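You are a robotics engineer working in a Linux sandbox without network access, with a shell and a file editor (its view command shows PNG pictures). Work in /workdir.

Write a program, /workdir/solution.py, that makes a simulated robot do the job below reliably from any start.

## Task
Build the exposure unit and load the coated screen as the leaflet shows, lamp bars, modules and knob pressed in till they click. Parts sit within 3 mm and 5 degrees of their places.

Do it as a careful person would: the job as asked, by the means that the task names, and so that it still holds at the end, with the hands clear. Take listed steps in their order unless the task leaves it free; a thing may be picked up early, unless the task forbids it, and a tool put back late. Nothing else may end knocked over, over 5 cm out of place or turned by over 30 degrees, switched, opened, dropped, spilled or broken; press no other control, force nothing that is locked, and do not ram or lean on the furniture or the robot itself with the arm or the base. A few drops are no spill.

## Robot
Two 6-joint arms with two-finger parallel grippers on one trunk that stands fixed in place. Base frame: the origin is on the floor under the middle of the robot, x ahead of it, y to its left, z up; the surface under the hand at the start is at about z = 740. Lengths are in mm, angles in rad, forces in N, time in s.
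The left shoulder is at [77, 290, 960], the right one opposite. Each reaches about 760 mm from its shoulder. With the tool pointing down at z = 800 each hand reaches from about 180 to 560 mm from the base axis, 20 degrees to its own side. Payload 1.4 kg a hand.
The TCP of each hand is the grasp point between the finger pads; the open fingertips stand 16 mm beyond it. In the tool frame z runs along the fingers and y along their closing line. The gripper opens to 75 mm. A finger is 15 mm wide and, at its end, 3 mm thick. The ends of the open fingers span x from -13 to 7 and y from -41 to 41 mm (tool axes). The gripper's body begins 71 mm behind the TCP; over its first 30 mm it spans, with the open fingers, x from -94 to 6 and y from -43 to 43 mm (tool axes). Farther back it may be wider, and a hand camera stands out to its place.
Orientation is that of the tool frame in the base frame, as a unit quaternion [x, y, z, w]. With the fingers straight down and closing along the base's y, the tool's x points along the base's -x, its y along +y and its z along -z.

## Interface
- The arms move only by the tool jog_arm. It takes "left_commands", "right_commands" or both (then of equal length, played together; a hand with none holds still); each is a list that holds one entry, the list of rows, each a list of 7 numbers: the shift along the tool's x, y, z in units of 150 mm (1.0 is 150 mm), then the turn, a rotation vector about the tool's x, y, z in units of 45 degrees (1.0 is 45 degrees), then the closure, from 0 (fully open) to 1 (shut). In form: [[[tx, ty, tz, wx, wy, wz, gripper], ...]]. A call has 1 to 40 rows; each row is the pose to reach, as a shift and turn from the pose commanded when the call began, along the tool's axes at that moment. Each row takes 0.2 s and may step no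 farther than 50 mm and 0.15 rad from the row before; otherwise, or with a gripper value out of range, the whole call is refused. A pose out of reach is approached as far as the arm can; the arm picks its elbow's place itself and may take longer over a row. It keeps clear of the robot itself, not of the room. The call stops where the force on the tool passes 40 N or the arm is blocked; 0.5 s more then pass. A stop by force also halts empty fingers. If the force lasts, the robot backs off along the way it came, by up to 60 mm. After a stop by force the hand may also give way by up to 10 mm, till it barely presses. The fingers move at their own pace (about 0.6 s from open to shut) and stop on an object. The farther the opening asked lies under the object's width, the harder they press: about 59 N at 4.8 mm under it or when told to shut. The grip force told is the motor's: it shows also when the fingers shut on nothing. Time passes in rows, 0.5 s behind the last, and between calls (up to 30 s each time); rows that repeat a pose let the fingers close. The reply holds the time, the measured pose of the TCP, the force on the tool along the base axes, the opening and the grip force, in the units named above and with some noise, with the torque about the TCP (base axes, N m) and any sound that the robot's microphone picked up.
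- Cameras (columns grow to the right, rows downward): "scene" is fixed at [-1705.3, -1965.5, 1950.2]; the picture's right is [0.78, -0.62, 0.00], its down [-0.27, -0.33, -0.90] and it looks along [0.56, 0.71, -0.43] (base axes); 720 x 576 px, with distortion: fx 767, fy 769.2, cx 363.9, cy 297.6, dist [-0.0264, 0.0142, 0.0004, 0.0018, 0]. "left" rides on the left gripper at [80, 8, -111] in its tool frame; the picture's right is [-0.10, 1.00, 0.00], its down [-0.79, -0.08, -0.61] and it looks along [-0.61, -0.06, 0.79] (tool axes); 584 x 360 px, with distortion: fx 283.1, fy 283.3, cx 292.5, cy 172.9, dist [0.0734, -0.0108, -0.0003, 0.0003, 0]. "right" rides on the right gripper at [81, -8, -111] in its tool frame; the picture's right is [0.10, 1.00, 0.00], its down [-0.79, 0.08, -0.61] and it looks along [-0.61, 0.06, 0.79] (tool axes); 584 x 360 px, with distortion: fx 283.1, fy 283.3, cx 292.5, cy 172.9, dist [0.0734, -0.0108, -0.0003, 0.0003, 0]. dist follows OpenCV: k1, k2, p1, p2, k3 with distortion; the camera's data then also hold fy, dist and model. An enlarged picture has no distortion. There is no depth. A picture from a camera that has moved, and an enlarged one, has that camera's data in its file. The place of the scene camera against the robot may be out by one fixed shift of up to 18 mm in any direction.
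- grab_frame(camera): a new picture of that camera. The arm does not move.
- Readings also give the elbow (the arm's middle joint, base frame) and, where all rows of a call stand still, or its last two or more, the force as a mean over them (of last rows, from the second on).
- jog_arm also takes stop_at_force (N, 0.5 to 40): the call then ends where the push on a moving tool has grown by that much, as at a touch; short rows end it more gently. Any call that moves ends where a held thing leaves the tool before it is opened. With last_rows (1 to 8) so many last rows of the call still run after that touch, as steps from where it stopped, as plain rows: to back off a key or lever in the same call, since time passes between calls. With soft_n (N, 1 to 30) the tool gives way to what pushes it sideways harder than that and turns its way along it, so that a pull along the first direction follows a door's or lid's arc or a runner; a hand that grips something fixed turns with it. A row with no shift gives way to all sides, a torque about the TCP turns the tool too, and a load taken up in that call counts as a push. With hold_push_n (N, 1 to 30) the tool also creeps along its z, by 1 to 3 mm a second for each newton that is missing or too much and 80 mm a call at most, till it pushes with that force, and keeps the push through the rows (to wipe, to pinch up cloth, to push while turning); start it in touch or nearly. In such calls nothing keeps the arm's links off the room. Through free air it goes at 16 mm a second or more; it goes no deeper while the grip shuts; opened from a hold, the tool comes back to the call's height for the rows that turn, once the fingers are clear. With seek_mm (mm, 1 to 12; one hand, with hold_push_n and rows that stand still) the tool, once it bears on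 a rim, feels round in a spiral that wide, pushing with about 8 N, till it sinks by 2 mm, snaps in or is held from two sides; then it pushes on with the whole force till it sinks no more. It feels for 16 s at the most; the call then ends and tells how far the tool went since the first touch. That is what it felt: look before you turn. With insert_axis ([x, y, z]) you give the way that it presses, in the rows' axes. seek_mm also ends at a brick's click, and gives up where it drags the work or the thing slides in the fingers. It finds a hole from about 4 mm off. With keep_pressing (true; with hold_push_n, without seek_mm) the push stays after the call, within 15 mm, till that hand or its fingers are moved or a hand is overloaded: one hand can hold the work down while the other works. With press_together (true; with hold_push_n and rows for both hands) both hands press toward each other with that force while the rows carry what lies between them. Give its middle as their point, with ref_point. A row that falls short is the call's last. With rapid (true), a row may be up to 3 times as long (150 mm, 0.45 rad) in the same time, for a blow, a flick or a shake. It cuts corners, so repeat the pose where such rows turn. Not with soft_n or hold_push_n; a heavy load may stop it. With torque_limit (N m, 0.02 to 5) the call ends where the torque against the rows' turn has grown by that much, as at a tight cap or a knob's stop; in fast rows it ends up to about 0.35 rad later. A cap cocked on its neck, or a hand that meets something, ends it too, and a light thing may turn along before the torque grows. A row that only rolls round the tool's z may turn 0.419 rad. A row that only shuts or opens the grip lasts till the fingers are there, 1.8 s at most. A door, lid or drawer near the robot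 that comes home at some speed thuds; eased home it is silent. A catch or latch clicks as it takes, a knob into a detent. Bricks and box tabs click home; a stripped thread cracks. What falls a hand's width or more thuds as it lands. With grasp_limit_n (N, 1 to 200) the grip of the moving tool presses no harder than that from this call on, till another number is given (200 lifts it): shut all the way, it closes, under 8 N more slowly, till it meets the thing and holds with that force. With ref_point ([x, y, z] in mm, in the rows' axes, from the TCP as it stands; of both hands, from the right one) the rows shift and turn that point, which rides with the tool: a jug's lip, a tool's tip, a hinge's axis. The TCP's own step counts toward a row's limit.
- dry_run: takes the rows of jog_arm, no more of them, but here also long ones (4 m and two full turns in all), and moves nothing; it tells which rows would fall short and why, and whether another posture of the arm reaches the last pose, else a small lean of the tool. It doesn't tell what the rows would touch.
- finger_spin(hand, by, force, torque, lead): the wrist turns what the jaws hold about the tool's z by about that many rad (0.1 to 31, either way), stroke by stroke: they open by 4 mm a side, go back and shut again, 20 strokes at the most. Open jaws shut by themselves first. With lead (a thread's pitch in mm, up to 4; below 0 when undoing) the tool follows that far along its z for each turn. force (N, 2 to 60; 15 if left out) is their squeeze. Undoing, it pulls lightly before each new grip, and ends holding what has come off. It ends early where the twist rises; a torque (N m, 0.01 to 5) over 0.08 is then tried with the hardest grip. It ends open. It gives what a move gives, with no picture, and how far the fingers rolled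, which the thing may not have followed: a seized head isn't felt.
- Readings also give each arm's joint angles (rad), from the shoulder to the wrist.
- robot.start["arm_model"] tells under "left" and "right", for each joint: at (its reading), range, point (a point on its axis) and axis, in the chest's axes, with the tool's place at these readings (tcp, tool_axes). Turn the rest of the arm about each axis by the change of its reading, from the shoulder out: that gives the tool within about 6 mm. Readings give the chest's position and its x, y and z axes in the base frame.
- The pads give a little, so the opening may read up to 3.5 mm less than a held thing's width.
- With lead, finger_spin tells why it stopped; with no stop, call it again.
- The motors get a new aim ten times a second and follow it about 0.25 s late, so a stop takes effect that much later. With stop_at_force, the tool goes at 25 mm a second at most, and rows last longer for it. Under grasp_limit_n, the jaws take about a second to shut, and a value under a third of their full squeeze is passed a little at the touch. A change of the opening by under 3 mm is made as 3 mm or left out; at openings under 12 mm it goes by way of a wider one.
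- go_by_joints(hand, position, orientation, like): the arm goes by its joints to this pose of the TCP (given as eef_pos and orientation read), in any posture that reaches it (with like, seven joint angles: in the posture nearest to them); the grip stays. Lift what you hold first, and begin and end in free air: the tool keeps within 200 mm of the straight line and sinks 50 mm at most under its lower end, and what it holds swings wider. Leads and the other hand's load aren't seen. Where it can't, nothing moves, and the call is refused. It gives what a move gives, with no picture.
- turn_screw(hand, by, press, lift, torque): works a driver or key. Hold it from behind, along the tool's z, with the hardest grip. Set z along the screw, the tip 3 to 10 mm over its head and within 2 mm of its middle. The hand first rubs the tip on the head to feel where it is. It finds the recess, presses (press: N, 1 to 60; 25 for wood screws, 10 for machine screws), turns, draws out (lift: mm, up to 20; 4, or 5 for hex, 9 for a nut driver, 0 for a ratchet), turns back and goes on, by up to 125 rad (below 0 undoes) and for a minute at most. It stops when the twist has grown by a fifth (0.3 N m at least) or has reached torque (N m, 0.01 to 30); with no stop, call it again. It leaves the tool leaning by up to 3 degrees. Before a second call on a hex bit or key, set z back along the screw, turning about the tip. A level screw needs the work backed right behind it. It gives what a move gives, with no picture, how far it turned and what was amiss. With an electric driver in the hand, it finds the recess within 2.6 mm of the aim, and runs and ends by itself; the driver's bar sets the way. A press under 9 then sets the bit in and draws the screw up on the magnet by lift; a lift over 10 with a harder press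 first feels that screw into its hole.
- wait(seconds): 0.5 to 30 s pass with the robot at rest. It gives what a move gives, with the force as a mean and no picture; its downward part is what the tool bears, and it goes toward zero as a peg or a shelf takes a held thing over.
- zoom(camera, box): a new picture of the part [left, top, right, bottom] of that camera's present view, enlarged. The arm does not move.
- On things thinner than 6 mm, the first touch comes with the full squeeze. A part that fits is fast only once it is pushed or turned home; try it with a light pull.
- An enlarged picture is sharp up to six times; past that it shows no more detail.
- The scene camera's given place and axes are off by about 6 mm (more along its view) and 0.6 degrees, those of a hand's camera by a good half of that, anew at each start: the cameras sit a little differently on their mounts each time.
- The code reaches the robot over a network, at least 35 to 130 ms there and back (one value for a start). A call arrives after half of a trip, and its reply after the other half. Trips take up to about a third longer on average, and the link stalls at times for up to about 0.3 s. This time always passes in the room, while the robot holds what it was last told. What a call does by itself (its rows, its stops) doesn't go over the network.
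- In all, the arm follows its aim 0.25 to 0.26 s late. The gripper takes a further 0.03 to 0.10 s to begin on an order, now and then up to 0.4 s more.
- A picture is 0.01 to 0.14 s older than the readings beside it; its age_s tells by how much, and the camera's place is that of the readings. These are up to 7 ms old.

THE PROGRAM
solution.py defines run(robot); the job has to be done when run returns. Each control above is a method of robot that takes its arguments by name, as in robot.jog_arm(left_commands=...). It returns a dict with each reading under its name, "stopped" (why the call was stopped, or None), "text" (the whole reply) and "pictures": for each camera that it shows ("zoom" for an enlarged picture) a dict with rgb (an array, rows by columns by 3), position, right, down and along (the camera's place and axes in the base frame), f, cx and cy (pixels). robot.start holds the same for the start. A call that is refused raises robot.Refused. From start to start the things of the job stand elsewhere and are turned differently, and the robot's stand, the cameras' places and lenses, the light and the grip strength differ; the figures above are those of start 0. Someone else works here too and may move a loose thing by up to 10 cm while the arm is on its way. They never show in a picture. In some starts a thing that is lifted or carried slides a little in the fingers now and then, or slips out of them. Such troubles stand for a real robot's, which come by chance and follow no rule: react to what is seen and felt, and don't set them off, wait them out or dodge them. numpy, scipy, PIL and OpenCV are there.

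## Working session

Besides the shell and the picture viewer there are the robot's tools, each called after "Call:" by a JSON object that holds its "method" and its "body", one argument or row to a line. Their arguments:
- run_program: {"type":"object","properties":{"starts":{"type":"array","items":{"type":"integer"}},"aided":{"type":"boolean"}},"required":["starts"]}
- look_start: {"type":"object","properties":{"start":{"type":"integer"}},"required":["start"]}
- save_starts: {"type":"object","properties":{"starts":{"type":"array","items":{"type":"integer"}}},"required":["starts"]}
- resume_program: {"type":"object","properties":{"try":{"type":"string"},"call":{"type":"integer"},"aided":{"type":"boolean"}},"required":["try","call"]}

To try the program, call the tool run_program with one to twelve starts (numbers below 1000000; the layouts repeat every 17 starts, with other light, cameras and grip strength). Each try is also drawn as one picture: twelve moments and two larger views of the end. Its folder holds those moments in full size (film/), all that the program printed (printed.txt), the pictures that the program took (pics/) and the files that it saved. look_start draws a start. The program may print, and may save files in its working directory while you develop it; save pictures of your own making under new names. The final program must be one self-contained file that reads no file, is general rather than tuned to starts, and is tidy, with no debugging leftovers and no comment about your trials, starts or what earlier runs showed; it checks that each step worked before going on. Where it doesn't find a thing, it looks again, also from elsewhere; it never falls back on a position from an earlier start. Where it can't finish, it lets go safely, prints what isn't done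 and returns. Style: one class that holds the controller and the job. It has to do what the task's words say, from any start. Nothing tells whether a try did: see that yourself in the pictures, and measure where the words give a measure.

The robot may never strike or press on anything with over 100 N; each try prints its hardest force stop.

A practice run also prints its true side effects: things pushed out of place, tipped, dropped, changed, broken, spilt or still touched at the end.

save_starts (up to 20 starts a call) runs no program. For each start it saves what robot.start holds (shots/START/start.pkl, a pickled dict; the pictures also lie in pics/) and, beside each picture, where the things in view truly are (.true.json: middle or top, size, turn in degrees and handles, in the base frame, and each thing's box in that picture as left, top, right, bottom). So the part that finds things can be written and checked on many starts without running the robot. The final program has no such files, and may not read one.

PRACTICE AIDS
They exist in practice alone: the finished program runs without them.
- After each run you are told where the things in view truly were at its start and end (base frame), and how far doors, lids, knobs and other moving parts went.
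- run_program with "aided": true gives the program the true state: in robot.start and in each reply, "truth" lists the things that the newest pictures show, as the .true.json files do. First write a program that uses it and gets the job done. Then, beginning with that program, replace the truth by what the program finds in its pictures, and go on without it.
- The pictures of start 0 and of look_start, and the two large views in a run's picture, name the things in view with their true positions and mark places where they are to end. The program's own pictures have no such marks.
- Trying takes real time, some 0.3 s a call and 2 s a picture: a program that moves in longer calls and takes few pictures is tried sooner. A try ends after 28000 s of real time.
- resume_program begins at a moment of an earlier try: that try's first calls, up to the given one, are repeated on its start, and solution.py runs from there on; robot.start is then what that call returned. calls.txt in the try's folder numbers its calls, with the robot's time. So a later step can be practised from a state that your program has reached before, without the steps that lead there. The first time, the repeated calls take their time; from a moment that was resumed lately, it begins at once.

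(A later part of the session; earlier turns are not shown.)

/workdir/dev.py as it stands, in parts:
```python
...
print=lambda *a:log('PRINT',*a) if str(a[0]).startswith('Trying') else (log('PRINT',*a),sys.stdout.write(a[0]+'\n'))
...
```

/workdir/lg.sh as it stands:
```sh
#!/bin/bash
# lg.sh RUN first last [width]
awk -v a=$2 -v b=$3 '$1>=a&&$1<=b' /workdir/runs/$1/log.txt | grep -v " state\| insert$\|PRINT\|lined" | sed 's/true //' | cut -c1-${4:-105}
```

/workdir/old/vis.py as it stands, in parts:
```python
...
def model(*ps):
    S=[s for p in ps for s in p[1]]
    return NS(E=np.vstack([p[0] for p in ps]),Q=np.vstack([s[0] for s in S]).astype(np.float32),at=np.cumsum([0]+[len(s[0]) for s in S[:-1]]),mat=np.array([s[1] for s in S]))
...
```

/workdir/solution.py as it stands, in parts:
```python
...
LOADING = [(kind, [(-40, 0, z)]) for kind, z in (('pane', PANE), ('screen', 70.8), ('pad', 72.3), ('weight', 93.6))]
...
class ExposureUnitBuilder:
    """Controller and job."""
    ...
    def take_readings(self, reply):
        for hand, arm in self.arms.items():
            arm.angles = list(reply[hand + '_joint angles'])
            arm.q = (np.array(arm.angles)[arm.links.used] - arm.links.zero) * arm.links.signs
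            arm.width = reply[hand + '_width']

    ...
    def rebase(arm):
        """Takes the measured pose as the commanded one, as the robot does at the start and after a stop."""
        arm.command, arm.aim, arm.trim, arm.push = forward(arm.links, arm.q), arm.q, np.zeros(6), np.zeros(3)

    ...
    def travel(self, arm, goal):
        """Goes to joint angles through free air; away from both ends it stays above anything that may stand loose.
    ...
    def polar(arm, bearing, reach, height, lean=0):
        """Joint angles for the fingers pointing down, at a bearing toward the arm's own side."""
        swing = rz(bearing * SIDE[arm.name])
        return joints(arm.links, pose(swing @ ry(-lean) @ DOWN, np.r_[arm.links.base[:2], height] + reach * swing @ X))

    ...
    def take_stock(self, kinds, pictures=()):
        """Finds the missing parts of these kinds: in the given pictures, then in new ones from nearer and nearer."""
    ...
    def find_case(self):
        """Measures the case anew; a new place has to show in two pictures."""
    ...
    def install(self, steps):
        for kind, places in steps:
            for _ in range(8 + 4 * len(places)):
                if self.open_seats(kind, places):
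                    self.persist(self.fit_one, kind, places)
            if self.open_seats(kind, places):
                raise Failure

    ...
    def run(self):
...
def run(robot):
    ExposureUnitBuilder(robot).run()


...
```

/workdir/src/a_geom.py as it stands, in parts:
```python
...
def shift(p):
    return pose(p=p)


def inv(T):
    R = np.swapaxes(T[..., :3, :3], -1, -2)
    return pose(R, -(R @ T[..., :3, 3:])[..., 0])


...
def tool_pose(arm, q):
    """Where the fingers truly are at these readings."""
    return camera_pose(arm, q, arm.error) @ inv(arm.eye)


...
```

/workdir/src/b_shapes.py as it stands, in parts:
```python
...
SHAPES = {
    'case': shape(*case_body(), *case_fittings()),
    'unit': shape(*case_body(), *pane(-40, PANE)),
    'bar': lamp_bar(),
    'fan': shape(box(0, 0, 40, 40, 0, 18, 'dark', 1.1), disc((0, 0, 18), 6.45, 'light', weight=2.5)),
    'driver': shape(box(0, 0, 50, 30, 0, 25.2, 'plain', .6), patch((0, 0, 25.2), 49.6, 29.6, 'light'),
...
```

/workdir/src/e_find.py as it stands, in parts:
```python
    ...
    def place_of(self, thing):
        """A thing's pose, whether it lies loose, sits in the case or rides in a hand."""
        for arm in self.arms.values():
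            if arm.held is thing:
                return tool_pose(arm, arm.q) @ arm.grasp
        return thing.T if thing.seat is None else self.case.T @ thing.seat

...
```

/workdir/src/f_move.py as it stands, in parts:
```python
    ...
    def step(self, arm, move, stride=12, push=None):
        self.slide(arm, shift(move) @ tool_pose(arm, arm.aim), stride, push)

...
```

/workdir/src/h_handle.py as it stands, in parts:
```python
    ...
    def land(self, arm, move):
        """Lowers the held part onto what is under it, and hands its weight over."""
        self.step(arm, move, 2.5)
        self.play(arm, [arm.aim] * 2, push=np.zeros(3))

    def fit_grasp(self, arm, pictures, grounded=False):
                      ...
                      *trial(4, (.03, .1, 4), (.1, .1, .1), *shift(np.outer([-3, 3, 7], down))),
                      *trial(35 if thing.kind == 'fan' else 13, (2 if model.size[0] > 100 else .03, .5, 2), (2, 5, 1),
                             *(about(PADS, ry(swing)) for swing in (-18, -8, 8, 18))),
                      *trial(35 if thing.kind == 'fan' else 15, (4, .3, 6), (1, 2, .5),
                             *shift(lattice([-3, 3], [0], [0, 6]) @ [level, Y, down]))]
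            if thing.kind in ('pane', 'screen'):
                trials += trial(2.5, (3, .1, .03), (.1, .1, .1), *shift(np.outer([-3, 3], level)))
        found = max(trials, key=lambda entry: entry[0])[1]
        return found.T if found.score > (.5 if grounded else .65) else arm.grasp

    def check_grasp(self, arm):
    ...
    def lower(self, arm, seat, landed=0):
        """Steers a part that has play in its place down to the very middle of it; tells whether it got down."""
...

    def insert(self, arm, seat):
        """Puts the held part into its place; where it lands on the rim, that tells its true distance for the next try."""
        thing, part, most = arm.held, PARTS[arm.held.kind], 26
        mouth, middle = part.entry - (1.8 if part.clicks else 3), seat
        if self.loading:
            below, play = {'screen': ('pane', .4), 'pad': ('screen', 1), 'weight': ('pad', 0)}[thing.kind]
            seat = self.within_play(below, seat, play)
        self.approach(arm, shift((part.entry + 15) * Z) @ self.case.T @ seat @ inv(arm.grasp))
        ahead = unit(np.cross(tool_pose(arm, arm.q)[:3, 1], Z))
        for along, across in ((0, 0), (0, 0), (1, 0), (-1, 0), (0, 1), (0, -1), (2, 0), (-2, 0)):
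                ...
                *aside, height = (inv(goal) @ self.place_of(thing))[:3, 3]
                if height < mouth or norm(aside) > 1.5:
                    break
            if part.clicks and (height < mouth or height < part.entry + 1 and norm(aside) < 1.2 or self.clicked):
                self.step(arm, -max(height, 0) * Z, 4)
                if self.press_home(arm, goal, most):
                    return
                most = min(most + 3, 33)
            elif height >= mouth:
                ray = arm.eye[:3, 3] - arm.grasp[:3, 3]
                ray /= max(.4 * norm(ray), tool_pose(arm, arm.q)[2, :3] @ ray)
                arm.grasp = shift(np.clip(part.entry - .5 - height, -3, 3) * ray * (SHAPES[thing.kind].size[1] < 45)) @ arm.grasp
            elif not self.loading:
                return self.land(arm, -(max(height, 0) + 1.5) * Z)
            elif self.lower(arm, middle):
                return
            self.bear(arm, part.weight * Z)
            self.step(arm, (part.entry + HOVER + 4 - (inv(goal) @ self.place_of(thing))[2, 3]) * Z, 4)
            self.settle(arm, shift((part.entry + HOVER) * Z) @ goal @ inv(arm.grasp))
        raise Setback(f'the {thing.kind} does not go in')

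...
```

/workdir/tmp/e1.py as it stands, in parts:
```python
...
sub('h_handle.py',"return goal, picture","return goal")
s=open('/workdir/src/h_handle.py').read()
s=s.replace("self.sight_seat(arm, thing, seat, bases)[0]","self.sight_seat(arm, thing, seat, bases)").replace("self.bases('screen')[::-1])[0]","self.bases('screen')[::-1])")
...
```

```bash
cd /workdir && mkdir -p old/v053 && cp src/*.py old/v053/ && python3 - <<'E'
p='src/h_handle.py';s=open(p).read()
s=s.replace("""        return found.T if found.score > (.5 if grounded else .65) else arm.grasp
""","""        return found.T if found.score > (.5 if grounded else .65 if model.size[0] > 60 else .85) else arm.grasp
""")
s=s.replace("""    def insert(self, arm, seat):
""",'''    def sink(self, arm, goal):
        """Lowers a part onto its pins by stages; tells whether it followed all the way."""
        height = np.inf
        while True:
            before, height = height, (inv(goal) @ self.place_of(arm.held))[2, 3]
            if height < 8:
                self.land(arm, -(max(height, 0) + 1.5) * Z)
                return True
            if height > before - 2:
                return False
            self.step(arm, -7 * Z, 2.5)

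    def insert(self, arm, seat):
''')
s=s.replace("""            elif height >= mouth:
                ray = arm.eye[:3, 3] - arm.grasp[:3, 3]
                ray /= max(.4 * norm(ray), tool_pose(arm, arm.q)[2, :3] @ ray)
                arm.grasp = shift(np.clip(part.entry - .5 - height, -3, 3) * ray * (SHAPES[thing.kind].size[1] < 45)) @ arm.grasp
            elif not self.loading:
                return self.land(arm, -(max(height, 0) + 1.5) * Z)
            elif self.lower(arm, middle):
                return
""","""            elif height < mouth and (self.lower(arm, middle) if self.loading else self.sink(arm, goal)):
                return
            elif SHAPES[thing.kind].size[1] < 45:
                ray, height = arm.eye[:3, 3] - arm.grasp[:3, 3], (inv(goal) @ self.place_of(thing))[2, 3]
                ray /= max(.4 * norm(ray), tool_pose(arm, arm.q)[2, :3] @ ray)
                arm.grasp = shift(np.clip(part.entry - .5 - height, -3, 3) * ray) @ arm.grasp
""")
open(p,'w').write(s)
E
python3 -c "
from st import *
for k,v in SHAPES.items():print(k,v.size)"; cat mk.sh; sed -n 75,100p dev.py | cut -c1-250; sed -n 275,494p src/h_handle.py
```

```text
case [280. 190.  38.]
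unit [280.  190.   79.8]
bar [120.   14.   14.5]
fan [40. 40. 18.]
driver [50. 30. 30.]
knob [21.8 21.8 18. ]
switch [24.  24.  22.6]
post [16. 16. 63.]
pane [186. 156.  12.]
screen [154. 124.  18.]
pad [120.  90.  62.]
weight [52. 52. 22.]
mat [350. 250.   9.]
pegs [142.   7.  12.]
leaflet [138.25 422.   270.  ]
#!/bin/bash
# mk.sh [run_dir call 'job expr']
cd /workdir; cat src/*.py dev.py > solution.py
[ -n "$1" ] && printf "RESUME=('%s',%s)\nJOB=lambda B:(%s)\n" "$1" "$2" "$3" >> solution.py
python3 - <<'P'
import ast,builtins
t=ast.parse(open('/workdir/solution.py').read())
d={n.id for n in ast.walk(t) if isinstance(n,ast.Name) and not isinstance(n.ctx,ast.Load)}|{n.name for n in ast.walk(t) if isinstance(n,(ast.FunctionDef,ast.ClassDef,ast.ExceptHandler))}|{n.arg for n in ast.walk(t) if isinstance(n,ast.arg)}|{(n.asname or n.name).split('.')[0] for n in ast.walk(t) if isinstance(n,ast.alias)}|set(dir(builtins))|{'RESUME'}
u={n.id for n in ast.walk(t) if isinstance(n,ast.Name)}-d
a={n.attr for n in ast.walk(t) if isinstance(n,ast.Attribute) and getattr(n.value,'id',0)=='self'}-d-{n.attr for n in ast.walk(t) if isinstance(n,ast.Attribute) and isinstance(n.ctx,ast.Store)}
if u|a:print('UNDEFINED',u|a)
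P
    except Exception: traceback.print_exc(file=sys.stdout);traceback.print_exc(file=LOG)
    log('end; cpu %.0f'%(time.process_time()-t));pickle.dump(dict(shots=DEV.shots,pics=PICS,states=DEV.states),open('dev.pkl','wb'))
def run(robot): dev_run(robot,globals().get('JOB',lambda B:B.run()))
hook('set_opening',None,lambda s,r,arm,o,*a:o or log('shut w',arm.width,'want',getattr(DEV,'want',0),'at',tool_pose(arm,arm.q)[:3,3].round(1),'truth',truth(DEV.kind,tool_pose(arm,arm.q)[:3,3]) if hasattr(DEV,'kind') else ''))
hook('grip',lambda s,arm,t,st:(setattr(DEV,'want',round(float(st['width']),1)),setattr(DEV,'kind',t.kind)))
        off = difference(inv(self.case.T) @ found.T, seat, middle)
        aside, proud = 9 if self.loading else 3, 6 if thing.kind in ('pad', 'weight') else 3
        if found.score < .5 or norm(off[:2]) > aside or off[2] > proud or norm(off[3:5]) > 4 * DEG:
            thing.T, thing.seat = found.T, None
            raise Setback(f'the {thing.kind} does not sit in its place')
        for other in self.seated('screen', 'pad', 'weight') or [thing]:
            found = self.refit(pictures, other, 1.5, 1.5, .2, .1, .1, 1.5) if self.loading else found
            other.seat = levelled(inv(self.case.T) @ found.T, other.seat[2, 3])

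    def centre(self, plan):
        """Checks a part that was let go in its place, and sets it anew as long as the load sits off the middle.

        A screen that has been shoved aside is pushed back with what lies in it."""
        arm, thing, aim = plan.arm, plan.thing, plan.seat
        for attempt in range(6):
            self.check_seated(thing, plan.seat)
            offs = [(other.seat - plan.seat)[:3, 3] * [1, 1, 0] for other in self.seated('screen', 'pad', 'weight')]
            limits = np.minimum(2.3, np.array([1.7, 1.5, 1.4]) + .15 * attempt)
            if all(norm(off) < limit for off, limit in zip(offs, limits)) or attempt == 5:
                return
            thing.T, aim = self.place_of(thing), shift(-.5 * np.mean(offs[1:] or offs, axis=0)) @ aim
            plan.put['tool'] = thing.T @ inv(plan.put['grasp'])
            self.grip(arm, thing, plan.put)
            if len(offs) > 1 and norm(offs[0]) > limits[0]:
                play = 2.6 if thing.kind == 'pad' else 3.6
                self.lower(arm, shift(-play * np.sign(offs[0]) * (np.abs(offs[0]) > 1)) @ aim, 1)
            self.lower(arm, aim, 1)
            thing.seat = plan.seat
            self.let_go(arm)

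    # ------------------------------------------------------------ moving the case

    def lane(self, goal):
        """The room that the case sweeps on its way to a goal."""
        block = shape(box(0, 0, 296, 206, 0, 40, 'plain'))
        return [(block, nudged(self.case.T, share * difference(goal, self.case.T), (0, 0, 0))) for share in np.linspace(0, 1, 7)]

    def working_place(self):
        """The nearest place between the mats to which the case can be drawn."""
        fixed = height_map([(SHAPES[fixture.kind], fixture.T) for fixture in self.fixtures]) > TABLE + 1
        front = apply(self.case.T, SHAPES['case'].corners)[:, 0].min()
        farthest = min(front - self.bench()[0, 0] + 25, self.case.T[0, 3] - 345)
        moves = [shift((-pull, aside, 0)) @ self.case.T for pull in np.arange(farthest, 20, -20) for aside in (0, 10, -10, 20, -20)]
        touched = (fixed & (height_map(self.lane(self.case.T)[:1]) > TABLE + 1)).sum()
        return next((goal for goal in moves if (fixed & (height_map(self.lane(goal)) > TABLE + 1)).sum() <= touched), self.case.T)

    def rim_hold(self, goal):
        """The arm and the tool's pose on the case's rim, nearly in line with its weight, that serve best for a move."""
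        obstacles, options = self.obstacles(self.case), []
        holds = [pose(rz(turned + flip) @ DOWN @ ry(lean), (*point, RIM - 1.5 + abs(lean) / 15)) @ shift(-PADS)
                 for turned, point in [*((0, (x, y)) for x in range(-40, 21, 10) for y in (-93.5, 93.5)),
                                       *((90, (-138.5, y)) for y in range(-40, 41, 10))]
                 for flip in (0, 180) for lean in range(-30, 31, 10)]
        T = self.case.T @ np.array(holds)
        out_of_line = (apply(T, PADS) - apply(self.case.T, (25, 0, 0)))[:, 1]
        for arm in self.arms.values():
            leeway = np.min([self.leeway(arm, readings_for(arm, shift(up * Z) @ end @ holds))
                             for end in (self.case.T, goal) for up in (0, 50)], axis=0)
            room = np.min([headroom(obstacles.wide, fingers_at(T, 18)), self.clearance(arm, T, obstacles.far),
                           self.clearance(arm, goal @ holds, obstacles.far)], axis=0)
            cost = (np.abs(out_of_line) / 15 + 5 * (1 + T[:, 2, 2]) + 12 * np.maximum(0, .4 - leeway)
                    + 100 * ((room < 0) | (leeway < 0)))
            options.append((cost.min(), arm, holds[cost.argmin()]))
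        cost, arm, hold = min(options, key=lambda option: option[0])
        if cost >= 100:
            raise Setback('the case cannot be taken by its rim')
        return arm, hold

    def slide_case(self, goal):
        """Slides the case by its rim, with a push that grows until it keeps up."""
        if norm((goal - self.case.T)[:2, 3]) < 15:
            return
        self.find_case()
        arm, hold = self.rim_hold(goal)
        self.call_up(arm)
        arm.opening = 18
        self.approach(arm, shift(25 * Z) @ self.case.T @ hold)
        found = self.refit([self.snap(arm)], self.case, 5, 5, 1.5, .3, .3, 2)
        if found.score < .55:
            raise Setback('the case is no longer where it was')
        self.correct(arm, difference(shift(20 * Z) @ found.T @ hold, tool_pose(arm, arm.q), PADS), PADS)
        self.step(arm, -22 * Z, 5)
        self.set_opening(arm, 0)
        if not 1.5 < arm.width < 6:
            raise Setback('the fingers did not get the rim')
        start, way, force = tool_pose(arm, arm.q), (goal - self.case.T)[:3, 3], 5
        for _ in range(30):
            gone = (tool_pose(arm, arm.q) - start)[:3, 3] @ unit(way)
            self.case.T = levelled(shift(gone * unit(way)) @ found.T, TABLE)
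            if gone > norm(way) + 2:
                break
            behind = (tool_pose(arm, arm.aim) - start)[:3, 3] @ unit(way) - gone
            force = np.clip(force + .12 * (behind - 3), 0, 24)
            self.slide(arm, shift(min(gone + 18, norm(way) + 10) * unit(way)) @ start, 3, force * unit(way))
        self.bear(arm, np.zeros(3))
        self.let_go(arm, 13)
        self.find_case()

    # ------------------------------------------------------------ the job

    def free_hand(self, arm):
        """Puts what the hand still holds back where it took it, unless it has clicked in, and opens the fingers."""
        if arm.opening and not arm.held:
            return
        source, arm.source = arm.source, None
        self.bear(arm, np.zeros(3))
        if arm.held and source and self.clicked:
            arm.held.seat = source.seat
        elif arm.held and source and not arm.opening and arm.width > 6:
            self.lift(arm)
            return self.set_down(arm, source.pick)
        self.let_go(arm, 14)

    def recover(self):
        """Frees the hands and looks how things stand."""
        for arm in self.arms.values():
            self.free_hand(arm)
        self.find_case()
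        for thing in [thing for thing in self.things if thing.unsure and thing.seat is None]:
            self.find_again(thing)

    def persist(self, action, *arguments):
        """Does an action, and again after each setback."""
        for self.setbacks in range(10):
            try:
                if self.setbacks and self.things:
                    self.recover()
                return action(*arguments)
            except SETBACKS as setback:
                print(f'Trying again, as {setback}.')
        raise Failure

    def advance(self, things, seats=(), keep_free=()):
        """Takes the handiest of some loose parts one hop toward a seat, or out of the way."""
        things[0].unsure = True
        plan = self.choose(things, seats, keep_free)
        thing, arm, things[0].unsure = plan.thing, plan.arm, False
        thing.unsure, arm.source, self.clicked = True, plan, False
        self.grip(arm, thing, plan.pick)
        self.lift(arm)
        if plan.seat is None:
            self.set_down(arm, plan.put)
            self.find_again(thing)
            return
        self.insert(arm, plan.seat)
        thing.seat, arm.source = plan.seat, None
        self.unchecked = None if PARTS[thing.kind].clicks else plan
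        self.let_go(arm)
        if PARTS[thing.kind].clicks and not self.clicked:
            thing.seat = None
            raise Setback(f'the {thing.kind} came loose again')

    def fit_one(self, kind, places):
        """Brings one part of a kind nearer to its place or into it, and checks it there."""
        if self.unchecked and self.unchecked.thing.seat is None:
            self.unchecked = None
        if not self.unchecked and self.open_seats(kind, places):
            if self.missing(kind) == len(self.open_seats(kind, places)):
                self.take_stock([kind])
            things = [thing for thing in self.things if thing.kind == kind and thing.seat is None]
            if not things:
                raise Setback(f'a {kind} is not to be found')
            self.advance(things, self.open_seats(kind, places))
        if self.unchecked:
            self.centre(self.unchecked)
            self.unchecked = None

    def open_seats(self, kind, places):
        taken = [thing.seat[:3, 3] for thing in self.things if thing.kind == kind and thing.seat is not None]
        return [shift(place) for place in places if all(norm(place - other) > 10 for other in taken)]

    def install(self, steps):
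        for kind, places in steps:
            for _ in range(8 + 4 * len(places)):
                if self.open_seats(kind, places):
                    self.persist(self.fit_one, kind, places)
            if self.open_seats(kind, places):
                raise Failure

    def shift_case(self, goal):
        """Clears the way of the case and slides it there; where that fails, the job goes on with the case as it stands."""
        if norm((goal - self.case.T)[:2, 3]) < 15:
            return
        lane = self.lane(goal)
        swept = height_map(lane) > TABLE + 1

        def clear_and_slide():
            for _ in range(12):
                things = [thing for thing in self.things
                          if thing.seat is None and swept[map_index(apply(thing.T, SHAPES[thing.kind].edges['point']))].any()]
                if not things:
                    return self.slide_case(goal)
                self.advance(things, (), lane)

        try:
            self.persist(clear_and_slide)
        except Failure:
            print('The case could not be moved.')
            self.recover()

    def build(self):
        self.persist(self.take_stock, PARTS, self.persist(self.survey))
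        home = self.case.T
        self.shift_case(self.working_place())
        self.install(FITTING)
        way = (home - self.case.T)[:3, 3]
        self.shift_case(shift(max(0, norm(way) - 28) * unit(way)) @ self.case.T)
        self.install(LOADING[:1])
        self.loading = True
        self.install(LOADING[1:])

    def run(self):
        try:
            self.build()
        except SETBACKS as setback:
            print(f'Giving up, as {setback}.')
        except Failure:
            print('Giving up.')
        for arm in list(self.arms.values()) * 3:
            try:
```

```bash
cd /workdir && ./mk.sh 053_start430 727 "B.install(FITTING[-1:])" && tail -3 solution.py && sed -n 20,167p src/d_core.py | grep -n "def take_readings" -A32; sed -n 1,216p src/g_plan.py
```

```text
hook('grip',lambda s,arm,t,st:(setattr(DEV,'want',round(float(st['width']),1)),setattr(DEV,'kind',t.kind)))
RESUME=('053_start430',727)
JOB=lambda B:(B.install(FITTING[-1:]))
34:    def take_readings(self, reply):
35-        for hand, arm in self.arms.items():
36-            arm.angles = list(reply[hand + '_joint angles'])
37-            arm.q = (np.array(arm.angles)[arm.links.used] - arm.links.zero) * arm.links.signs
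38-            arm.width = reply[hand + '_width']
39-
40-    @staticmethod
41-    def rebase(arm):
42-        """Takes the measured pose as the commanded one, as the robot does at the start and after a stop."""
43-        arm.command, arm.aim, arm.trim, arm.push = forward(arm.links, arm.q), arm.q, np.zeros(6), np.zeros(3)
44-
45-    def snap(self, arm, point=None, radius=0):
46-        """A picture of the whole view, or enlarged on a ball round a point."""
47-        middle = half = arm.lens.size / 2
48-        if point is not None:
49-            seen = apply(inv(camera_pose(arm, arm.q, arm.error)), point)
50-            half = half * np.clip(arm.lens.focal * radius * norm(seen) / max(seen[2], 30) ** 2 / half[1], .2, 1)
51-            middle = np.clip(project(arm.lens, seen), half, arm.lens.size - half)
52-        reply = self.call('zoom', camera=arm.name, box=np.r_[middle - half, middle + half].round().astype(int).tolist())
53-        return self.develop(arm, reply['pictures']['zoom'])
54-
55-    def develop(self, arm, data):
56-        """A picture with its camera's true pose and a mask over the hand."""
57-        rgb = np.asarray(data['rgb'])
58-        picture = Record(arm=arm, rgb=rgb, image=cv2.GaussianBlur(rgb.astype(np.float32), (0, 0), .8),
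59-                         focal=data['f'], centre=np.array([data['cx'], data['cy']]) - .5, width=arm.width, q=arm.q)
60-        return self.register(picture)
61-
62-    @staticmethod
63-    def register(picture):
64-        arm = picture.arm
65-        picture.T = camera_pose(arm, picture.q, arm.error)
66-        picture.frame = np.ones(picture.image.shape[:2], np.uint8)
    # ------------------------------------------------------------ taking stock

    def nearest_arm(self, point):
        return min(self.arms.values(), key=lambda arm: norm(point - arm.links.base))

    def look_round(self, point, radius, count):
        """Pictures that show as much as can be of a circle round a point, from directions that differ."""
        arm = self.nearest_arm(point)
        self.call_up(arm)
        posts, pictures, arm.opening = self.lookouts(arm, point), [], 75
        field = self.register(Record(**vars(arm.lens), arm=arm, q=arm.q, width=75, image=np.zeros(arm.lens.size[::-1])))
        circle = apply(inv(posts.camera), point + radius * rz(np.arange(0, 360, 15)) @ X)
        cost = (np.abs(posts.distance - 3.2 * radius) / 150 - radius / 20 * np.minimum(posts.ray[:, 2], .85)
                + radius / 8 * blocked(field.mask, project(field, circle)).mean(1))
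        for _ in range(count if len(cost) else 0):
            best = np.argmin(cost + 1.5 * np.abs(posts.q - arm.aim).max(1))
            cost = cost + 8 * np.maximum(0, .6 - norm(posts.ray - posts.ray[best], axis=1))
            self.travel(arm, posts.q[best])
            pictures.append(self.snap(arm, point, radius))
        return pictures

    def inspect(self, kind, T):
        """Measures a part from close by."""
        model = SHAPES[kind]
        return self.identify(self.look_round(apply(T, model.centre), norm(model.size) / 2 + 20, 3), kind, T)

    def missing(self, kind):
        return PARTS[kind].count - sum(thing.kind == kind for thing in self.things)

    def follow_up(self, kind, candidates):
        """Inspects what looks like a missing part, and takes into stock what is one."""
        doubtful = []

        def enter(found):
            centre = apply(found.T, SHAPES[kind].centre)
            if self.missing(kind) and all(norm(centre - apply(self.place_of(thing), SHAPES[thing.kind].centre)) > 12
                                          for thing in self.things):
                self.things.append(Record(kind=kind, T=found.T, seat=None, unsure=False))

        for candidate in sorted(candidates, key=lambda found: -found.score)[:self.missing(kind) + 4]:
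            if not self.missing(kind) or len(doubtful) >= self.missing(kind) and candidate.score < .6:
                break
            found = self.inspect(kind, candidate.T)
            if found.score > .8:
                enter(found)
            elif found.score > .68:
                doubtful.append(found)
        for found in sorted(doubtful, key=lambda found: -found.score):
            enter(found)

    def bench(self):
        """Low and high corner of the area that the mats and the case span."""
        mats = np.array([fixture.T[:2, 3] for fixture in self.fixtures if fixture.kind == 'mat'])
        middle = np.r_[mats[:, 0].mean(), mats[:, 1].mean() if len(mats) == 2 else self.case.T[1, 3]]
        return middle + np.array([[-175, -415], [175, 415]])

    def take_stock(self, kinds, pictures=()):
        """Finds the missing parts of these kinds: in the given pictures, then in new ones from nearer and nearer."""
        region = self.bench() + [[-70, -70], [110, 70]]
        for spacing in (None, 260, 170):
            if spacing and any(map(self.missing, kinds)):
                xs, ys = (np.linspace(low + 90, high - 90, 1 + round((high - low - 180) / spacing)) for low, high in region.T)
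                points = lattice(xs, ys, [TABLE]) + self.chance.uniform(-10, 10, 3) * min(self.setbacks, 4) * [1, 1, 0]
                pictures = [picture for point in points for picture in self.look_round(point, spacing / 4 + 70, 1)]
            for kind in filter(self.missing, kinds):
                self.follow_up(kind, self.search(pictures, kind, region))

    def find_again(self, thing):
        """Looks for a part where it was last, then round there, then all over the bench."""
        T, model = self.place_of(thing), SHAPES[thing.kind]
        self.things = [other for other in self.things if other is not thing]
        T = shift(-max(0, headroom(self.ground().heights, apply(T, model.edges['point']))) * Z) @ T
        found = self.inspect(thing.kind, T)
        if found.score > (.65 if norm(difference(found.T, T, model.centre)[:3]) < 10 else .72):
            self.things.append(Record(kind=thing.kind, T=found.T, seat=None, unsure=False))
            return
        point = np.r_[T[:2, 3], TABLE + 15]
        pictures = self.look_round(point, 130, 3)
        self.follow_up(thing.kind, self.search(pictures, thing.kind, point[:2] + np.array([[-150], [150]])))
        if self.missing(thing.kind):
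            self.follow_up(thing.kind, [self.rummage(pictures, thing.kind, point) for _ in range(3)])
        self.take_stock([thing.kind])

    def find_case(self):
        """Measures the case anew; a new place has to show in two pictures."""
        point, places = apply(self.case.T, SHAPES['case'].centre), [self.case.T]
        for count, doubt in ((1, 8), (3, 48)):
            for picture in self.look_round(point, 100 + 30 * count, count):
                T = self.sight_case(picture, self.case.T, doubt)
                if T is not None and any(norm((T - other)[:2, 3]) < 9 for other in places):
                    self.case.T = levelled(T, TABLE)
                    return
                places += [T] * (T is not None)
        raise Setback('the case is not in view')

    # ------------------------------------------------------------ planning

    def stances(self, kind, lie, spots, leans, obstacles):
        """Every way for a hand to hold a part that lies so, moved to each of the spots, with its cost."""
        model, ways, rows, spare = SHAPES[kind], grasps(kind), [], len(spots) > 1
        for R, margin, penalty in leans:
            T = lie @ ways.T @ about(PADS, R)
            askance = np.abs((lie @ ways.T)[:, 2, 1])
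            # A finger that stands high on the part may miss it, the more so if the part leans and can drop.
            rise = np.abs(ways.T[:, 2, :3] @ (R[:, 1] - Y)) * ways.width / 2 + 5 * (.9 < lie[2, 2] < .995)
            flaw = ways.flaw + 2 * np.clip(apply(ways.T, PADS)[:, 2] + rise - model.size[2] - .5, 0, rise)
            chosen = np.flatnonzero((T[:, 2, 2] < -.45) & ((askance < askance.min() + .02) | (PARTS[kind].period > 0)
                                                           | (len(spots) == 1) & (askance < .5)))
            T = T[chosen]
            if leans is TIPPED or leans is STEEP:
                T[:, 2, 3] -= apply(T @ inv(ways.T[chosen]), model.corners)[..., 2].min(1)
            if len(spots) > 1:
                above = np.hstack([fingers_at(T, ways.width[chosen]), apply(T, BULK)])[..., 2].min(1) > 0
                T, chosen = T[above], chosen[above]
            for number, arm in enumerate(self.arms.values()):
                for first in range(0, len(spots), 20):
                    poses = spots[first:first + 20, None] @ T
                    leeway = np.min([self.leeway(arm, readings_for(arm, shift(-up * way_in(poses)) @ poses))
                                     for up in (0, 45)], axis=0)
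                    spot, way = np.nonzero(leeway > .04 + .04 * spare)
                    poses, leeway, way = poses[spot, way], leeway[spot, way], chosen[way]
                    fingers = np.hstack([fingers_at(poses, ways.width[way] + extra) for extra in (0, margin)])
                    room, bulk = headroom(obstacles.near, fingers), self.clearance(arm, poses, obstacles.far)
                    row = np.zeros(len(way), STANCE)
                    row['sight'] = sight = unit(apply(poses, arm.eye[:3, 3]) - apply(poses, PADS))[:, 2]
                    row['arm'], row['spot'], row['family'] = number, first + spot, 2 * ways.family[way] + number
                    row['tool'], row['grasp'], row['width'], row['margin'] = poses, inv(ways.T[way]), ways.width[way], margin
                    row['cost'] = (penalty + flaw[way] + 5 * (1 + poses[:, 2, 2]) + 2 * (1 - sight) + 3 * askance[way] ** 2
                                   + 6 * np.maximum(0, .3 - leeway) + np.maximum(0, 1 - bulk / 20)
                                   + np.clip(1 - headroom(obstacles.wide, fingers), 0, 1.5) + .4 * np.maximum(0, 3 - room))
                    rows.append(row[(room > .3) & (bulk > 5 * spare)])
        return np.concatenate([np.zeros(0, STANCE), *rows])

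    def free_spots(self, kind, lie, heights):
        """Moves that take a part lying at the origin to level, free places."""
        high, low, (near, far) = widened(heights, 14), -widened(-heights, 14), self.bench()
        period = PARTS[kind].period if lie[2, 2] > .9 else 360
        points = lattice(np.arange(near[0] + 15, far[0] - 100, 12), np.arange(near[1] + 20, far[1] - 20, 12), [0])
        points[:, 2] = heights[map_index(points)]
        points = points[(points[:, 2] < TABLE + MAT + 1) & (high - low < 1)[map_index(points)]]
        spots = np.concatenate([np.zeros((0, 4, 4)), *pose(rz(np.arange(0, period or 1, 15)), points[:, None])])
        footprint = apply(spots @ lie, SHAPES[kind].edges['point'][::7])
        under = map_index(footprint)
        spots = spots[(high[under].max(1) - low[under].min(1) < 1) & (footprint[..., 0].min(1) > near[0] - 10)]
        return self.chance.permutation(spots)[:300 if period else 60]

    def plan(self, thing, seats, keep_free, detours):
        """The next pick and put on the cheapest way to one of the seats or, without seats, to a free place.

        With detours, a part that no one grasp serves at both ends is set down in between and taken anew."""
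        kind, here, size = thing.kind, np.eye(4)[None], 2 * grasps(thing.kind).family.max() + 2
        obstacles, small = self.obstacles(thing), SHAPES[kind].size[1] < 45
        around = Record(near=obstacles.near, wide=obstacles.wide, far=self.obstacles().far)
        leans = STRAIGHT + ASKEW * int(norm(SHAPES[kind].size) < 66 or kind == 'pad' and thing.T[2, 2] < .7) + NARROW * (self.setbacks > 4)
        picks = self.stances(kind, thing.T, here, leans, around)
        picks['cost'] += 2 * self.setbacks * self.chance.random(len(picks))
        puts, ends = np.zeros(0, STANCE), []
        for seat in seats:
            puts = np.r_[puts, self.stances(kind, self.case.T @ seat, here, [(np.eye(3), 8, 0)], obstacles)]
            ends += [seat] * (len(puts) - len(ends))
        puts['cost'] = (2 * puts['cost'] + (10 if small else 35) * np.maximum(0, .68 - puts['sight'])
                        + 40 * np.maximum(0, .74 + puts['tool'][:, 2, 2]))
        if PARTS[kind].clicks:
            # It is pressed in only by a grip over its middle.
            puts['cost'][norm(apply(inv(puts['grasp']), PADS)[:, :2], axis=1) > 1] = np.inf
        if kind in ('pad', 'weight'):
            # Only from over a corner does the camera see sides of the pane that run both ways.
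            puts['cost'] += 8 * np.maximum(0, np.abs(np.cos(2 * DEG * heading((inv(self.case.T) @ puts['tool'])[:, :3, 1]))) - .55)

        def totals(stances):
            return stances['cost'] + least(puts['cost'], puts['family'], size)[stances['family']]

        if detours:
            heights = np.maximum(obstacles.heights, height_map(keep_free))
            for R in [np.eye(3), rx(90)][:1 + (small and thing.T[2, 2] < .7)]:
                lie = resting(SHAPES[kind], R)
                spots = self.free_spots(kind, lie, heights)
                level = self.stances(kind, lie, spots, STRAIGHT[:1], obstacles)
                onward = least(totals(level) if seats else level['cost'], level['spot'], len(spots))
                if kind == 'bar' and thing.T[2, 2] < .7:
                    level = np.concatenate([level, *(self.stances(kind, shift(1.5 * Z) @ resting(SHAPES[kind], rx(tip) @ R),
                                                                  spots, NARROW, obstacles) for tip in (-34, 34))])
                elif kind in ('fan', 'driver', 'knob', 'switch', 'pad') and thing.T[2, 2] < .7:
                    level = np.r_[level, self.stances(kind, lie, spots, TIPPED if small else STEEP, obstacles)]
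                by_the_edge = np.maximum(0, self.bench()[0, 0] + 95 - spots[:, 0, 3]) / 35
                level['cost'] += (onward + by_the_edge)[level['spot']] + 3.5
                puts = np.r_[puts, level]
        if not np.isfinite(totals(picks)).any():
            return Record(thing=thing, cost=np.inf)
        pick = picks[totals(picks).argmin()]
        best = np.where(puts['family'] == pick['family'], puts['cost'], np.inf).argmin()
        pick['grasp'] = puts[best]['grasp']
        return Record(thing=thing, cost=totals(picks).min(), arm=self.arms[HANDS[pick['arm']]], pick=pick, put=puts[best],
                      seat=ends[best] if best < len(ends) else None)

    def choose(self, things, seats, keep_free):
        """The plan for the handiest of some parts or, if none of them can be taken, for clearing away what crowds them."""
        plans = sorted((self.plan(thing, seats, keep_free, False) for thing in things), key=lambda plan: plan.cost)
        for plan in plans:
            if plan.cost > 7:
                plan = self.plan(plan.thing, seats, keep_free, True)
            if np.isfinite(plan.cost):
                return plan
        for thing in things:
            model = SHAPES[thing.kind]
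            outline = apply(thing.T, model.edges['point'])[:, None, :2]
            room = [(model, shift(aside) @ thing.T) for aside in lattice(*[np.arange(-45, 46, 15)] * 2, [0])]
            gaps = [(norm(outline - apply(other.T, SHAPES[other.kind].edges['point'])[:, :2], axis=2).min(), other)
                    for other in self.things if other.seat is None and other is not thing]
            for gap, other in sorted(gaps, key=lambda entry: entry[0]):
                if gap < 40 + 20 * self.setbacks:
                    plan = self.plan(other, (), [*keep_free, *room], True)
                    if np.isfinite(plan.cost):
                        return plan
        raise Setback(f'there is no way to take the {things[0].kind}')
```

Call:
{"method": "resume_program", "body": {
  "try": "053_start430",
  "call": 727,
  "aided": true
}}

```text
start 430: the program ran to its end; ended at 1398 s after 58 calls; force stops 0; side effects: none; picture: runs/054_start430/film.png
truly, at the start (base frame, mm): exposure unit case middle [530.0, 210.0, 759.0], turned -89.0 degrees; corner post middle [546.0, 413.0, 780.0], turned -19.0 degrees; corner post middle [670.0, 360.0, 771.0], turned 53.0 degrees; corner post middle [385.0, 362.0, 771.0], turned -106.0 degrees; corner post middle [454.0, 469.0, 780.0], turned 171.0 degrees; framed glass pane middle [650.0, 562.0, 755.0], turned -172.0 degrees; coated screen middle [377.0, 588.0, 758.0], turned -109.0 degrees; pressure pad middle [617.0, -39.0, 780.0], turned -92.0 degrees; ring weight middle [644.0, -224.0, 759.0], turned 135.0 degrees; lamp bar middle [297.0, -177.0, 747.0], turned -88.0 degrees; lamp bar middle [513.0, -14.0, 757.0], turned 62.0 degrees; lamp bar middle [444.0, -31.0, 757.0], turned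 -92.0 degrees; lamp bar middle [340.0, -10.0, 757.0], turned -144.0 degrees; lamp driver middle [674.0, -151.0, 763.0], turned 8.0 degrees; cooling fan middle [407.0, -218.0, 756.0], turned -78.0 degrees; switch module middle [560.0, -160.0, 760.0], turned -21.0 degrees
truly, at the end (base frame, mm): exposure unit case middle [397.0, 214.0, 759.0], turned -89.0 degrees; corner post middle [467.0, 341.0, 783.0], turned 129.0 degrees; corner post middle [468.0, 169.0, 783.0], turned 9.0 degrees; corner post middle [326.0, 167.0, 783.0], turned -84.0 degrees; corner post middle [325.0, 339.0, 783.0], turned -26.0 degrees; framed glass pane middle [650.0, 562.0, 755.0], turned -172.0 degrees; coated screen middle [377.0, 588.0, 758.0], turned -109.0 degrees; pressure pad middle [617.0, -39.0, 780.0], turned -92.0 degrees; ring weight middle [644.0, -224.0, 759.0], turned 135.0 degrees; lamp bar middle [450.0, 254.0, 760.0], turned 91.0 degrees; lamp bar middle [414.0, 254.0, 760.0], turned -89.0 degrees; lamp bar middle [378.0, 253.0, 760.0], turned -89.0 degrees; lamp bar middle [342.0, 253.0, 760.0], turned -89.0 degrees; lamp driver middle [466.0, 114.0, 781.0], turned 91.0 degrees; cooling fan middle [410.0, 114.0, 775.0], turned -89.0 degrees; switch module middle [336.0, 131.0, 778.0], turned 91.0 degrees
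```

```bash
cd /workdir && ./lg.sh 054_start430 737 790 130 | grep -v "refit\|correct"; grep -n "state\|plan pad\|stack\|move_case\| case " runs/053_start431/log.txt | tail -22 | cut -c1-170; tail -5 runs/052_start431/calls.txt; cat runs/052_start431/printed.txt | head -30
```

```text
741 see 0.86 [3 -0.4 36.9 -0.2 -0.4 0.1] [329 167 822] y-84 T0
743 see 0.86 [1 0 26.7 0 -0.2 -0.1] [327 167 812] y-84 T0
745 see 0.85 [0.1 -0.5 28.2 -0.1 0.1 -0.1] [326 167 813] y-84 T1
747 see 0.89 [0.6 -0.3 15.6 -0 0 0.1] [327 167 801] y-84 T1
756 check post [0 -0.2 0] [-0.2 -0.8] 0.82
756 plan post 9.2 l@[658 374 792] tilt44 ask0 m16 -> l@[459 182 805] tilt45 ask0 m8
764 shut w 15.1 want 16.0 at [657.2 374 791.6] truth [670 360 772] y52 T0
765 grasp1 1.00 n28 [-0.1 -0.2 -0.1 -0 -0.1 -0]
765 picked post w 15.1 sag [1.3 -0.5 -0.7 -0.1 0.1 -0]
771 see 0.95 [2.3 2 38.4 -0.1 -0.3 -0] [470 171 824] y8 T1
773 see 0.94 [0.5 0.1 27.1 -0.1 -0.2 0.2] [469 169 813] y9 T0
775 see 0.94 [-0.1 -0.1 15 -0.3 -0.1 0.2] [468 169 801] y9 T0
785 check post [0.1 0 0] [0.2 -0.8] 0.91
785 end; cpu 5
302:898 -- state
320:934 -- state
321:934 move_case [398.6 -5.2 740] y-90.4 T0.0 -> [505.5 -7 740] y-90.4 T0.0
322:936 case [399.3 -3.9 740] y-90.3 T0.0 true [396 0 759] y-90 T0
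326:960 case [506.5 -2.3 740] y-90.4 T0.0 true [504 5 759] y-90 T0
327:960 -- state
346:1003 -- state
363:1039 stack screen [0.8 0.9 0] true [1 1.] 0.97
364:1039 -- state
365:1039 plan pad 14.6 r@[612 -274 805] tilt30 ask0 m16 -> r@[503 36 868] tilt30 ask0 m8
373:1057 refit case 0.96 n68 [1.3 -3 0.5 0.1 0.3 -0.1]
386:1093 refit case 0.89 n203 [-0.9 -4.2 0.2 0.2 -0.3 -0.4]
387:1093 refit case 0.80 n185 [-3.3 -0.5 4.8 0.5 -0.2 -0.8]
389:1093 stack screen [-0 1.8] true [0 2.] pad [1.7 0.9 0] true [2 1.] 0.86
402:1140 refit case 0.86 n194 [-0.5 -4.4 0.7 -0.1 0.8 -0.2]
403:1140 refit case 0.86 n173 [-1.5 -1.4 4.9 0.5 0.9 0.7]
404:1140 refit case 0.89 n200 [3.1 -3.4 0.6 0.2 -0.1 1]
406:1140 stack screen [0.3 -1.5] true [0 -1.] pad [-0.5 -1.8 0] true [0 -2.] 0.74
413:1166 refit case 0.95 n151 [-1.5 0.2 5.3 0.4 0.5 -0.2]
414:1166 stack screen [-0.3 -1] true [0 -1.] pad [1.1 -0.8 0] true [1 -1.] 0.80
415:1166 -- state
435:1212 stack screen [-0.4 -0.9] true [0 -1.] pad [0 0.] true [0 0.] weight [-0.6 0.5 0] true [-1 1.] 1.00
981 1691.8 s jog_arm
982 1691.9 s zoom
983 1694.0 s jog_arm
984 1694.1 s zoom
985 1699.4 s jog_arm
Trying again, as the left arm was stopped (stopped in row 3 (left hand): the held thing left the tool; the commanded pose is now the measured one).
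Trying again, as the left arm was stopped (stopped in row 2 (left hand): the held thing left the tool; the commanded pose is now the measured one).
Trying again, as the right arm was stopped (stopped in row 17 (right hand): the held thing left the tool; the commanded pose is now the measured one).
Trying again, as there is no way to take the pad.
Trying again, as there is no way to take the pad.
Trying again, as there is no way to take the pad.
Trying again, as there is no way to take the pad.
Trying again, as there is no way to take the pad.
Trying again, as there is no way to take the pad.
Trying again, as there is no way to take the pad.
Trying again, as there is no way to take the pad.
Trying again, as there is no way to take the pad.
Giving up.
Not in place: 1 x pad, 1 x weight
```

```bash
cd /workdir && ./mk.sh 053_start431 1039 "setup(B)" && cat >> solution.py <<'E'
def setup(B):
    B.take_readings(DEV.R.start)
    for arm in B.arms.values(): B.rebase(arm);arm.astray=True;arm.opening=75;B.travel(arm,B.polar(arm,35,260,965))
    B.things=[t for t in B.things if t.kind not in('pad','weight')]
    B.find_case();B.take_stock(['pad','weight'])
    B.build=lambda:B.install(LOADING[1:])
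    B.run()
E
grep -n "^ASKEW\|^STEEP\|^TIPPED\|^NARROW\|^STRAIGHT" -A1 src/*.py
```

```text
UNDEFINED {'setup'}
src/c_vision.py:246:STRAIGHT = [(np.eye(3), 16, 0), (np.eye(3), 8, 1.5)]
src/c_vision.py-247-# How the hand may stand against a grasp: its turn, how much wider than the part it opens, and the cost.
--
src/c_vision.py:249:ASKEW = [(rx(a) @ rz(b), 18, 2 + (abs(a) + abs(b)) / 8) for a in range(-16, 17, 8) for b in range(-18, 19, 9) if a or b]
src/c_vision.py:250:TIPPED = [(ry(a), 8, abs(a) / 8) for a in (-24, -12, 12, 24)]
src/c_vision.py:251:STEEP = [(rx(a), 16, abs(a) / 16) for a in (-54, -42, 42, 54)]
src/c_vision.py:252:NARROW = [(np.eye(3), 3, 4)]
src/c_vision.py-253-STANCE = np.dtype([('arm', int), ('spot', int), ('family', int), ('tool', float, (4, 4)), ('grasp', float, (4, 4)),
```

Call:
{"method": "resume_program", "body": {
  "try": "052_start431",
  "call": 985,
  "aided": true
}}

```text
start 431: the program ran to its end; ended at 1900 s after 118 calls; force stops 0; side effects: none; picture: runs/055_start431/film.png
truly, at the start (base frame, mm): exposure unit case middle [531.0, -1.0, 759.0], turned -90.0 degrees; corner post middle [561.0, 147.0, 770.0], turned -128.0 degrees; corner post middle [311.0, 226.0, 771.0], turned -44.0 degrees; corner post middle [310.0, 342.0, 771.0], turned 170.0 degrees; corner post middle [517.0, 146.0, 770.0], turned -13.0 degrees; framed glass pane middle [590.0, 295.0, 755.0], turned -90.0 degrees; coated screen middle [405.0, 330.0, 758.0], turned -90.0 degrees; pressure pad middle [614.0, -263.0, 780.0], turned -94.0 degrees; ring weight middle [592.0, -413.0, 760.0], turned -150.0 degrees; lamp bar middle [332.0, -176.0, 757.0], turned 118.0 degrees; lamp bar middle [482.0, -280.0, 757.0],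 turned 74.0 degrees; lamp bar middle [534.0, -271.0, 757.0], turned -103.0 degrees; lamp bar middle [407.0, -282.0, 757.0], turned -98.0 degrees; lamp driver middle [526.0, -388.0, 764.0], turned -94.0 degrees; cooling fan middle [466.0, -402.0, 758.0], turned 93.0 degrees; switch module middle [361.0, -406.0, 760.0], turned 112.0 degrees
truly, at the end (base frame, mm): exposure unit case middle [504.0, 8.0, 759.0], turned -90.0 degrees; corner post middle [575.0, -38.0, 783.0], turned 56.0 degrees; corner post middle [574.0, 134.0, 783.0], turned 169.0 degrees; corner post middle [432.0, 134.0, 783.0], turned 67.0 degrees; corner post middle [433.0, -38.0, 783.0], turned -82.0 degrees; framed glass pane middle [504.0, 47.0, 813.0], turned -90.0 degrees; coated screen middle [504.0, 46.0, 819.0], turned 90.0 degrees; pressure pad middle [679.0, -27.0, 766.0], turned -67.0 degrees; ring weight middle [592.0, -413.0, 760.0], turned -150.0 degrees; lamp bar middle [522.0, 48.0, 760.0], turned 90.0 degrees; lamp bar middle [450.0, 48.0, 760.0], turned 90.0 degrees; lamp bar middle [558.0, 48.0, 760.0], turned -90.0 degrees; lamp bar middle [486.0, 48.0, 760.0], turned -90.0 degrees; lamp driver middle [572.0, -92.0, 781.0], turned -90.0 degrees; cooling fan middle [516.0, -92.0, 775.0], turned 0.0 degrees; switch module middle [442.0, -74.0, 778.0], turned -180.0 degrees
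Traceback (most recent call last):
  File "solution.py", line 2114, in dev_run
    job(B)
    ~~~^^^
  File "solution.py", line 2121, in <lambda>
    JOB=lambda B:(setup(B))
                  ~~~~~^^^
  File "solution.py", line 2128, in setup
    B.run()
    ~~~~~^^
  File "solution.py", line 2024, in run
    self.build()
    ~~~~~~~~~~^^
  File "solution.py", line 2127, in <lambda>
    B.build=lambda:B.install(LOADING[1:])
                   ~~~~~~~~~^^^^^^^^^^^^^
  File "solution.py", line 1986, in install
    self.persist(self.fit_one, kind, places)
    ~~~~~~~~~~~~^^^^^^^^^^^^^^^^^^^^^^^^^^^^
  File "solution.py", line 1938, in persist
    return action(*arguments)
  File "solution.py", line 2073, in g
    if before:before(s,*a,**k)
              ~~~~~~^^^^^^^^^^
  File "solution.py", line 2085, in keep
    if not any(arm.held for arm in s.arms.values()): DEV.states[DEV.R.n]=pickle.dumps({k:v for k,v in vars(s).items() if k!='robot'});log('-- state')
                                                                         ~~~~~~~~~~~~^^^^^^^^^^^^^^^^^^^^^^^^^^^^^^^^^^^^^^^^^^^^^^^^
AttributeError: Can't get local object 'setup.<locals>.<lambda>'
```

```bash
cd /workdir && ./lg.sh 055_start431 0 9999 130 | grep -v "^ \|Traceback\|Attribute" | tail -12; python3 - <<'E'
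s=open('solution.py').read()
s=s.replace("""    B.build=lambda:B.install(LOADING[1:])
""","""    ExposureUnitBuilder.build=lambda B:B.install(LOADING[1:])
""")
open('solution.py','w').write(s)
E
tail -7 solution.py > setup_pad.txt
```

```text
1046 case [506.1 3.6 740] y-90.0 T0.0 [504 8 759] y-90 T0
1070 inspect pad 0.41 [460 -113.8 818.7] y177.4 T22.0 [679 -27 766] y-67 T135
1076 inspect pad 0.33 [491.3 -122.7 812.4] y8.5 T8.8 [679 -27 766] y-67 T135
1082 inspect pad 0.56 [547.2 -101.5 795.2] y-175.6 T17.2 [679 -27 766] y-67 T135
1090 inspect pad 0.28 [288.6 355.4 779.2] y89.5 T14.3 [679 -27 766] y-67 T135
1097 inspect weight 0.96 [591.8 -421.5 760.9] y1.9 T0.0 [592 -413 760] y-150 T0
1142 inspect pad 0.52 [493.7 -106.4 798.5] y179.7 T175.7 [679 -27 766] y-67 T135
1149 inspect pad 0.31 [266.5 288.2 770] y-1.2 T159.3 [679 -27 766] y-67 T135
1157 inspect pad 0.36 [451.8 -96.9 809.1] y93.3 T175.4 [679 -27 766] y-67 T135
1157 end; cpu 32
```

Call:
{"method": "resume_program", "body": {
  "try": "052_start431",
  "call": 985,
  "aided": true
}}

```text
start 431: the program ran to its end; ended at 3956 s after 1348 calls; force stops 0; side effects: none; picture: runs/056_start431/film.png
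truly, at the start (base frame, mm): exposure unit case middle [531.0, -1.0, 759.0], turned -90.0 degrees; corner post middle [561.0, 147.0, 770.0], turned -128.0 degrees; corner post middle [311.0, 226.0, 771.0], turned -44.0 degrees; corner post middle [310.0, 342.0, 771.0], turned 170.0 degrees; corner post middle [517.0, 146.0, 770.0], turned -13.0 degrees; framed glass pane middle [590.0, 295.0, 755.0], turned -90.0 degrees; coated screen middle [405.0, 330.0, 758.0], turned -90.0 degrees; pressure pad middle [614.0, -263.0, 780.0], turned -94.0 degrees; ring weight middle [592.0, -413.0, 760.0], turned -150.0 degrees; lamp bar middle [332.0, -176.0, 757.0], turned 118.0 degrees; lamp bar middle [482.0, -280.0, 757.0], turned 74.0 degrees; lamp bar middle [534.0, -271.0, 757.0], turned -103.0 degrees; lamp bar middle [407.0, -282.0, 757.0], turned -98.0 degrees; lamp driver middle [526.0, -388.0, 764.0], turned -94.0 degrees; cooling fan middle [466.0, -402.0, 758.0], turned 93.0 degrees; switch module middle [361.0, -406.0, 760.0], turned 112.0 degrees
truly, at the end (base frame, mm): exposure unit case middle [504.0, 8.0, 759.0], turned -90.0 degrees; corner post middle [574.0, 134.0, 783.0], turned 169.0 degrees; corner post middle [432.0, 134.0, 783.0], turned 67.0 degrees; corner post middle [433.0, -38.0, 783.0], turned -82.0 degrees; framed glass pane middle [504.0, 47.0, 813.0], turned -90.0 degrees; coated screen middle [504.0, 46.0, 819.0], turned 90.0 degrees; pressure pad middle [679.0, -27.0, 766.0], turned -67.0 degrees; ring weight middle [592.0, -413.0, 760.0], turned -150.0 degrees; lamp bar middle [450.0, 48.0, 760.0], turned 90.0 degrees; lamp driver middle [572.0, -92.0, 781.0], turned -90.0 degrees; cooling fan middle [516.0, -92.0, 775.0],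 turned 0.0 degrees; switch module middle [442.0, -74.0, 778.0], turned -180.0 degrees; timer knob middle [442.0, -114.0, 776.0], turned -60.0 degrees; red peg middle [370.0, -500.0, 748.0], turned -20.0 degrees; red peg middle [370.0, -578.0, 748.0], turned 10.0 degrees; red peg middle [370.0, -656.0, 748.0], turned -8.0 degrees
Giving up.
Not in place: 1 x pad, 1 x weight
```

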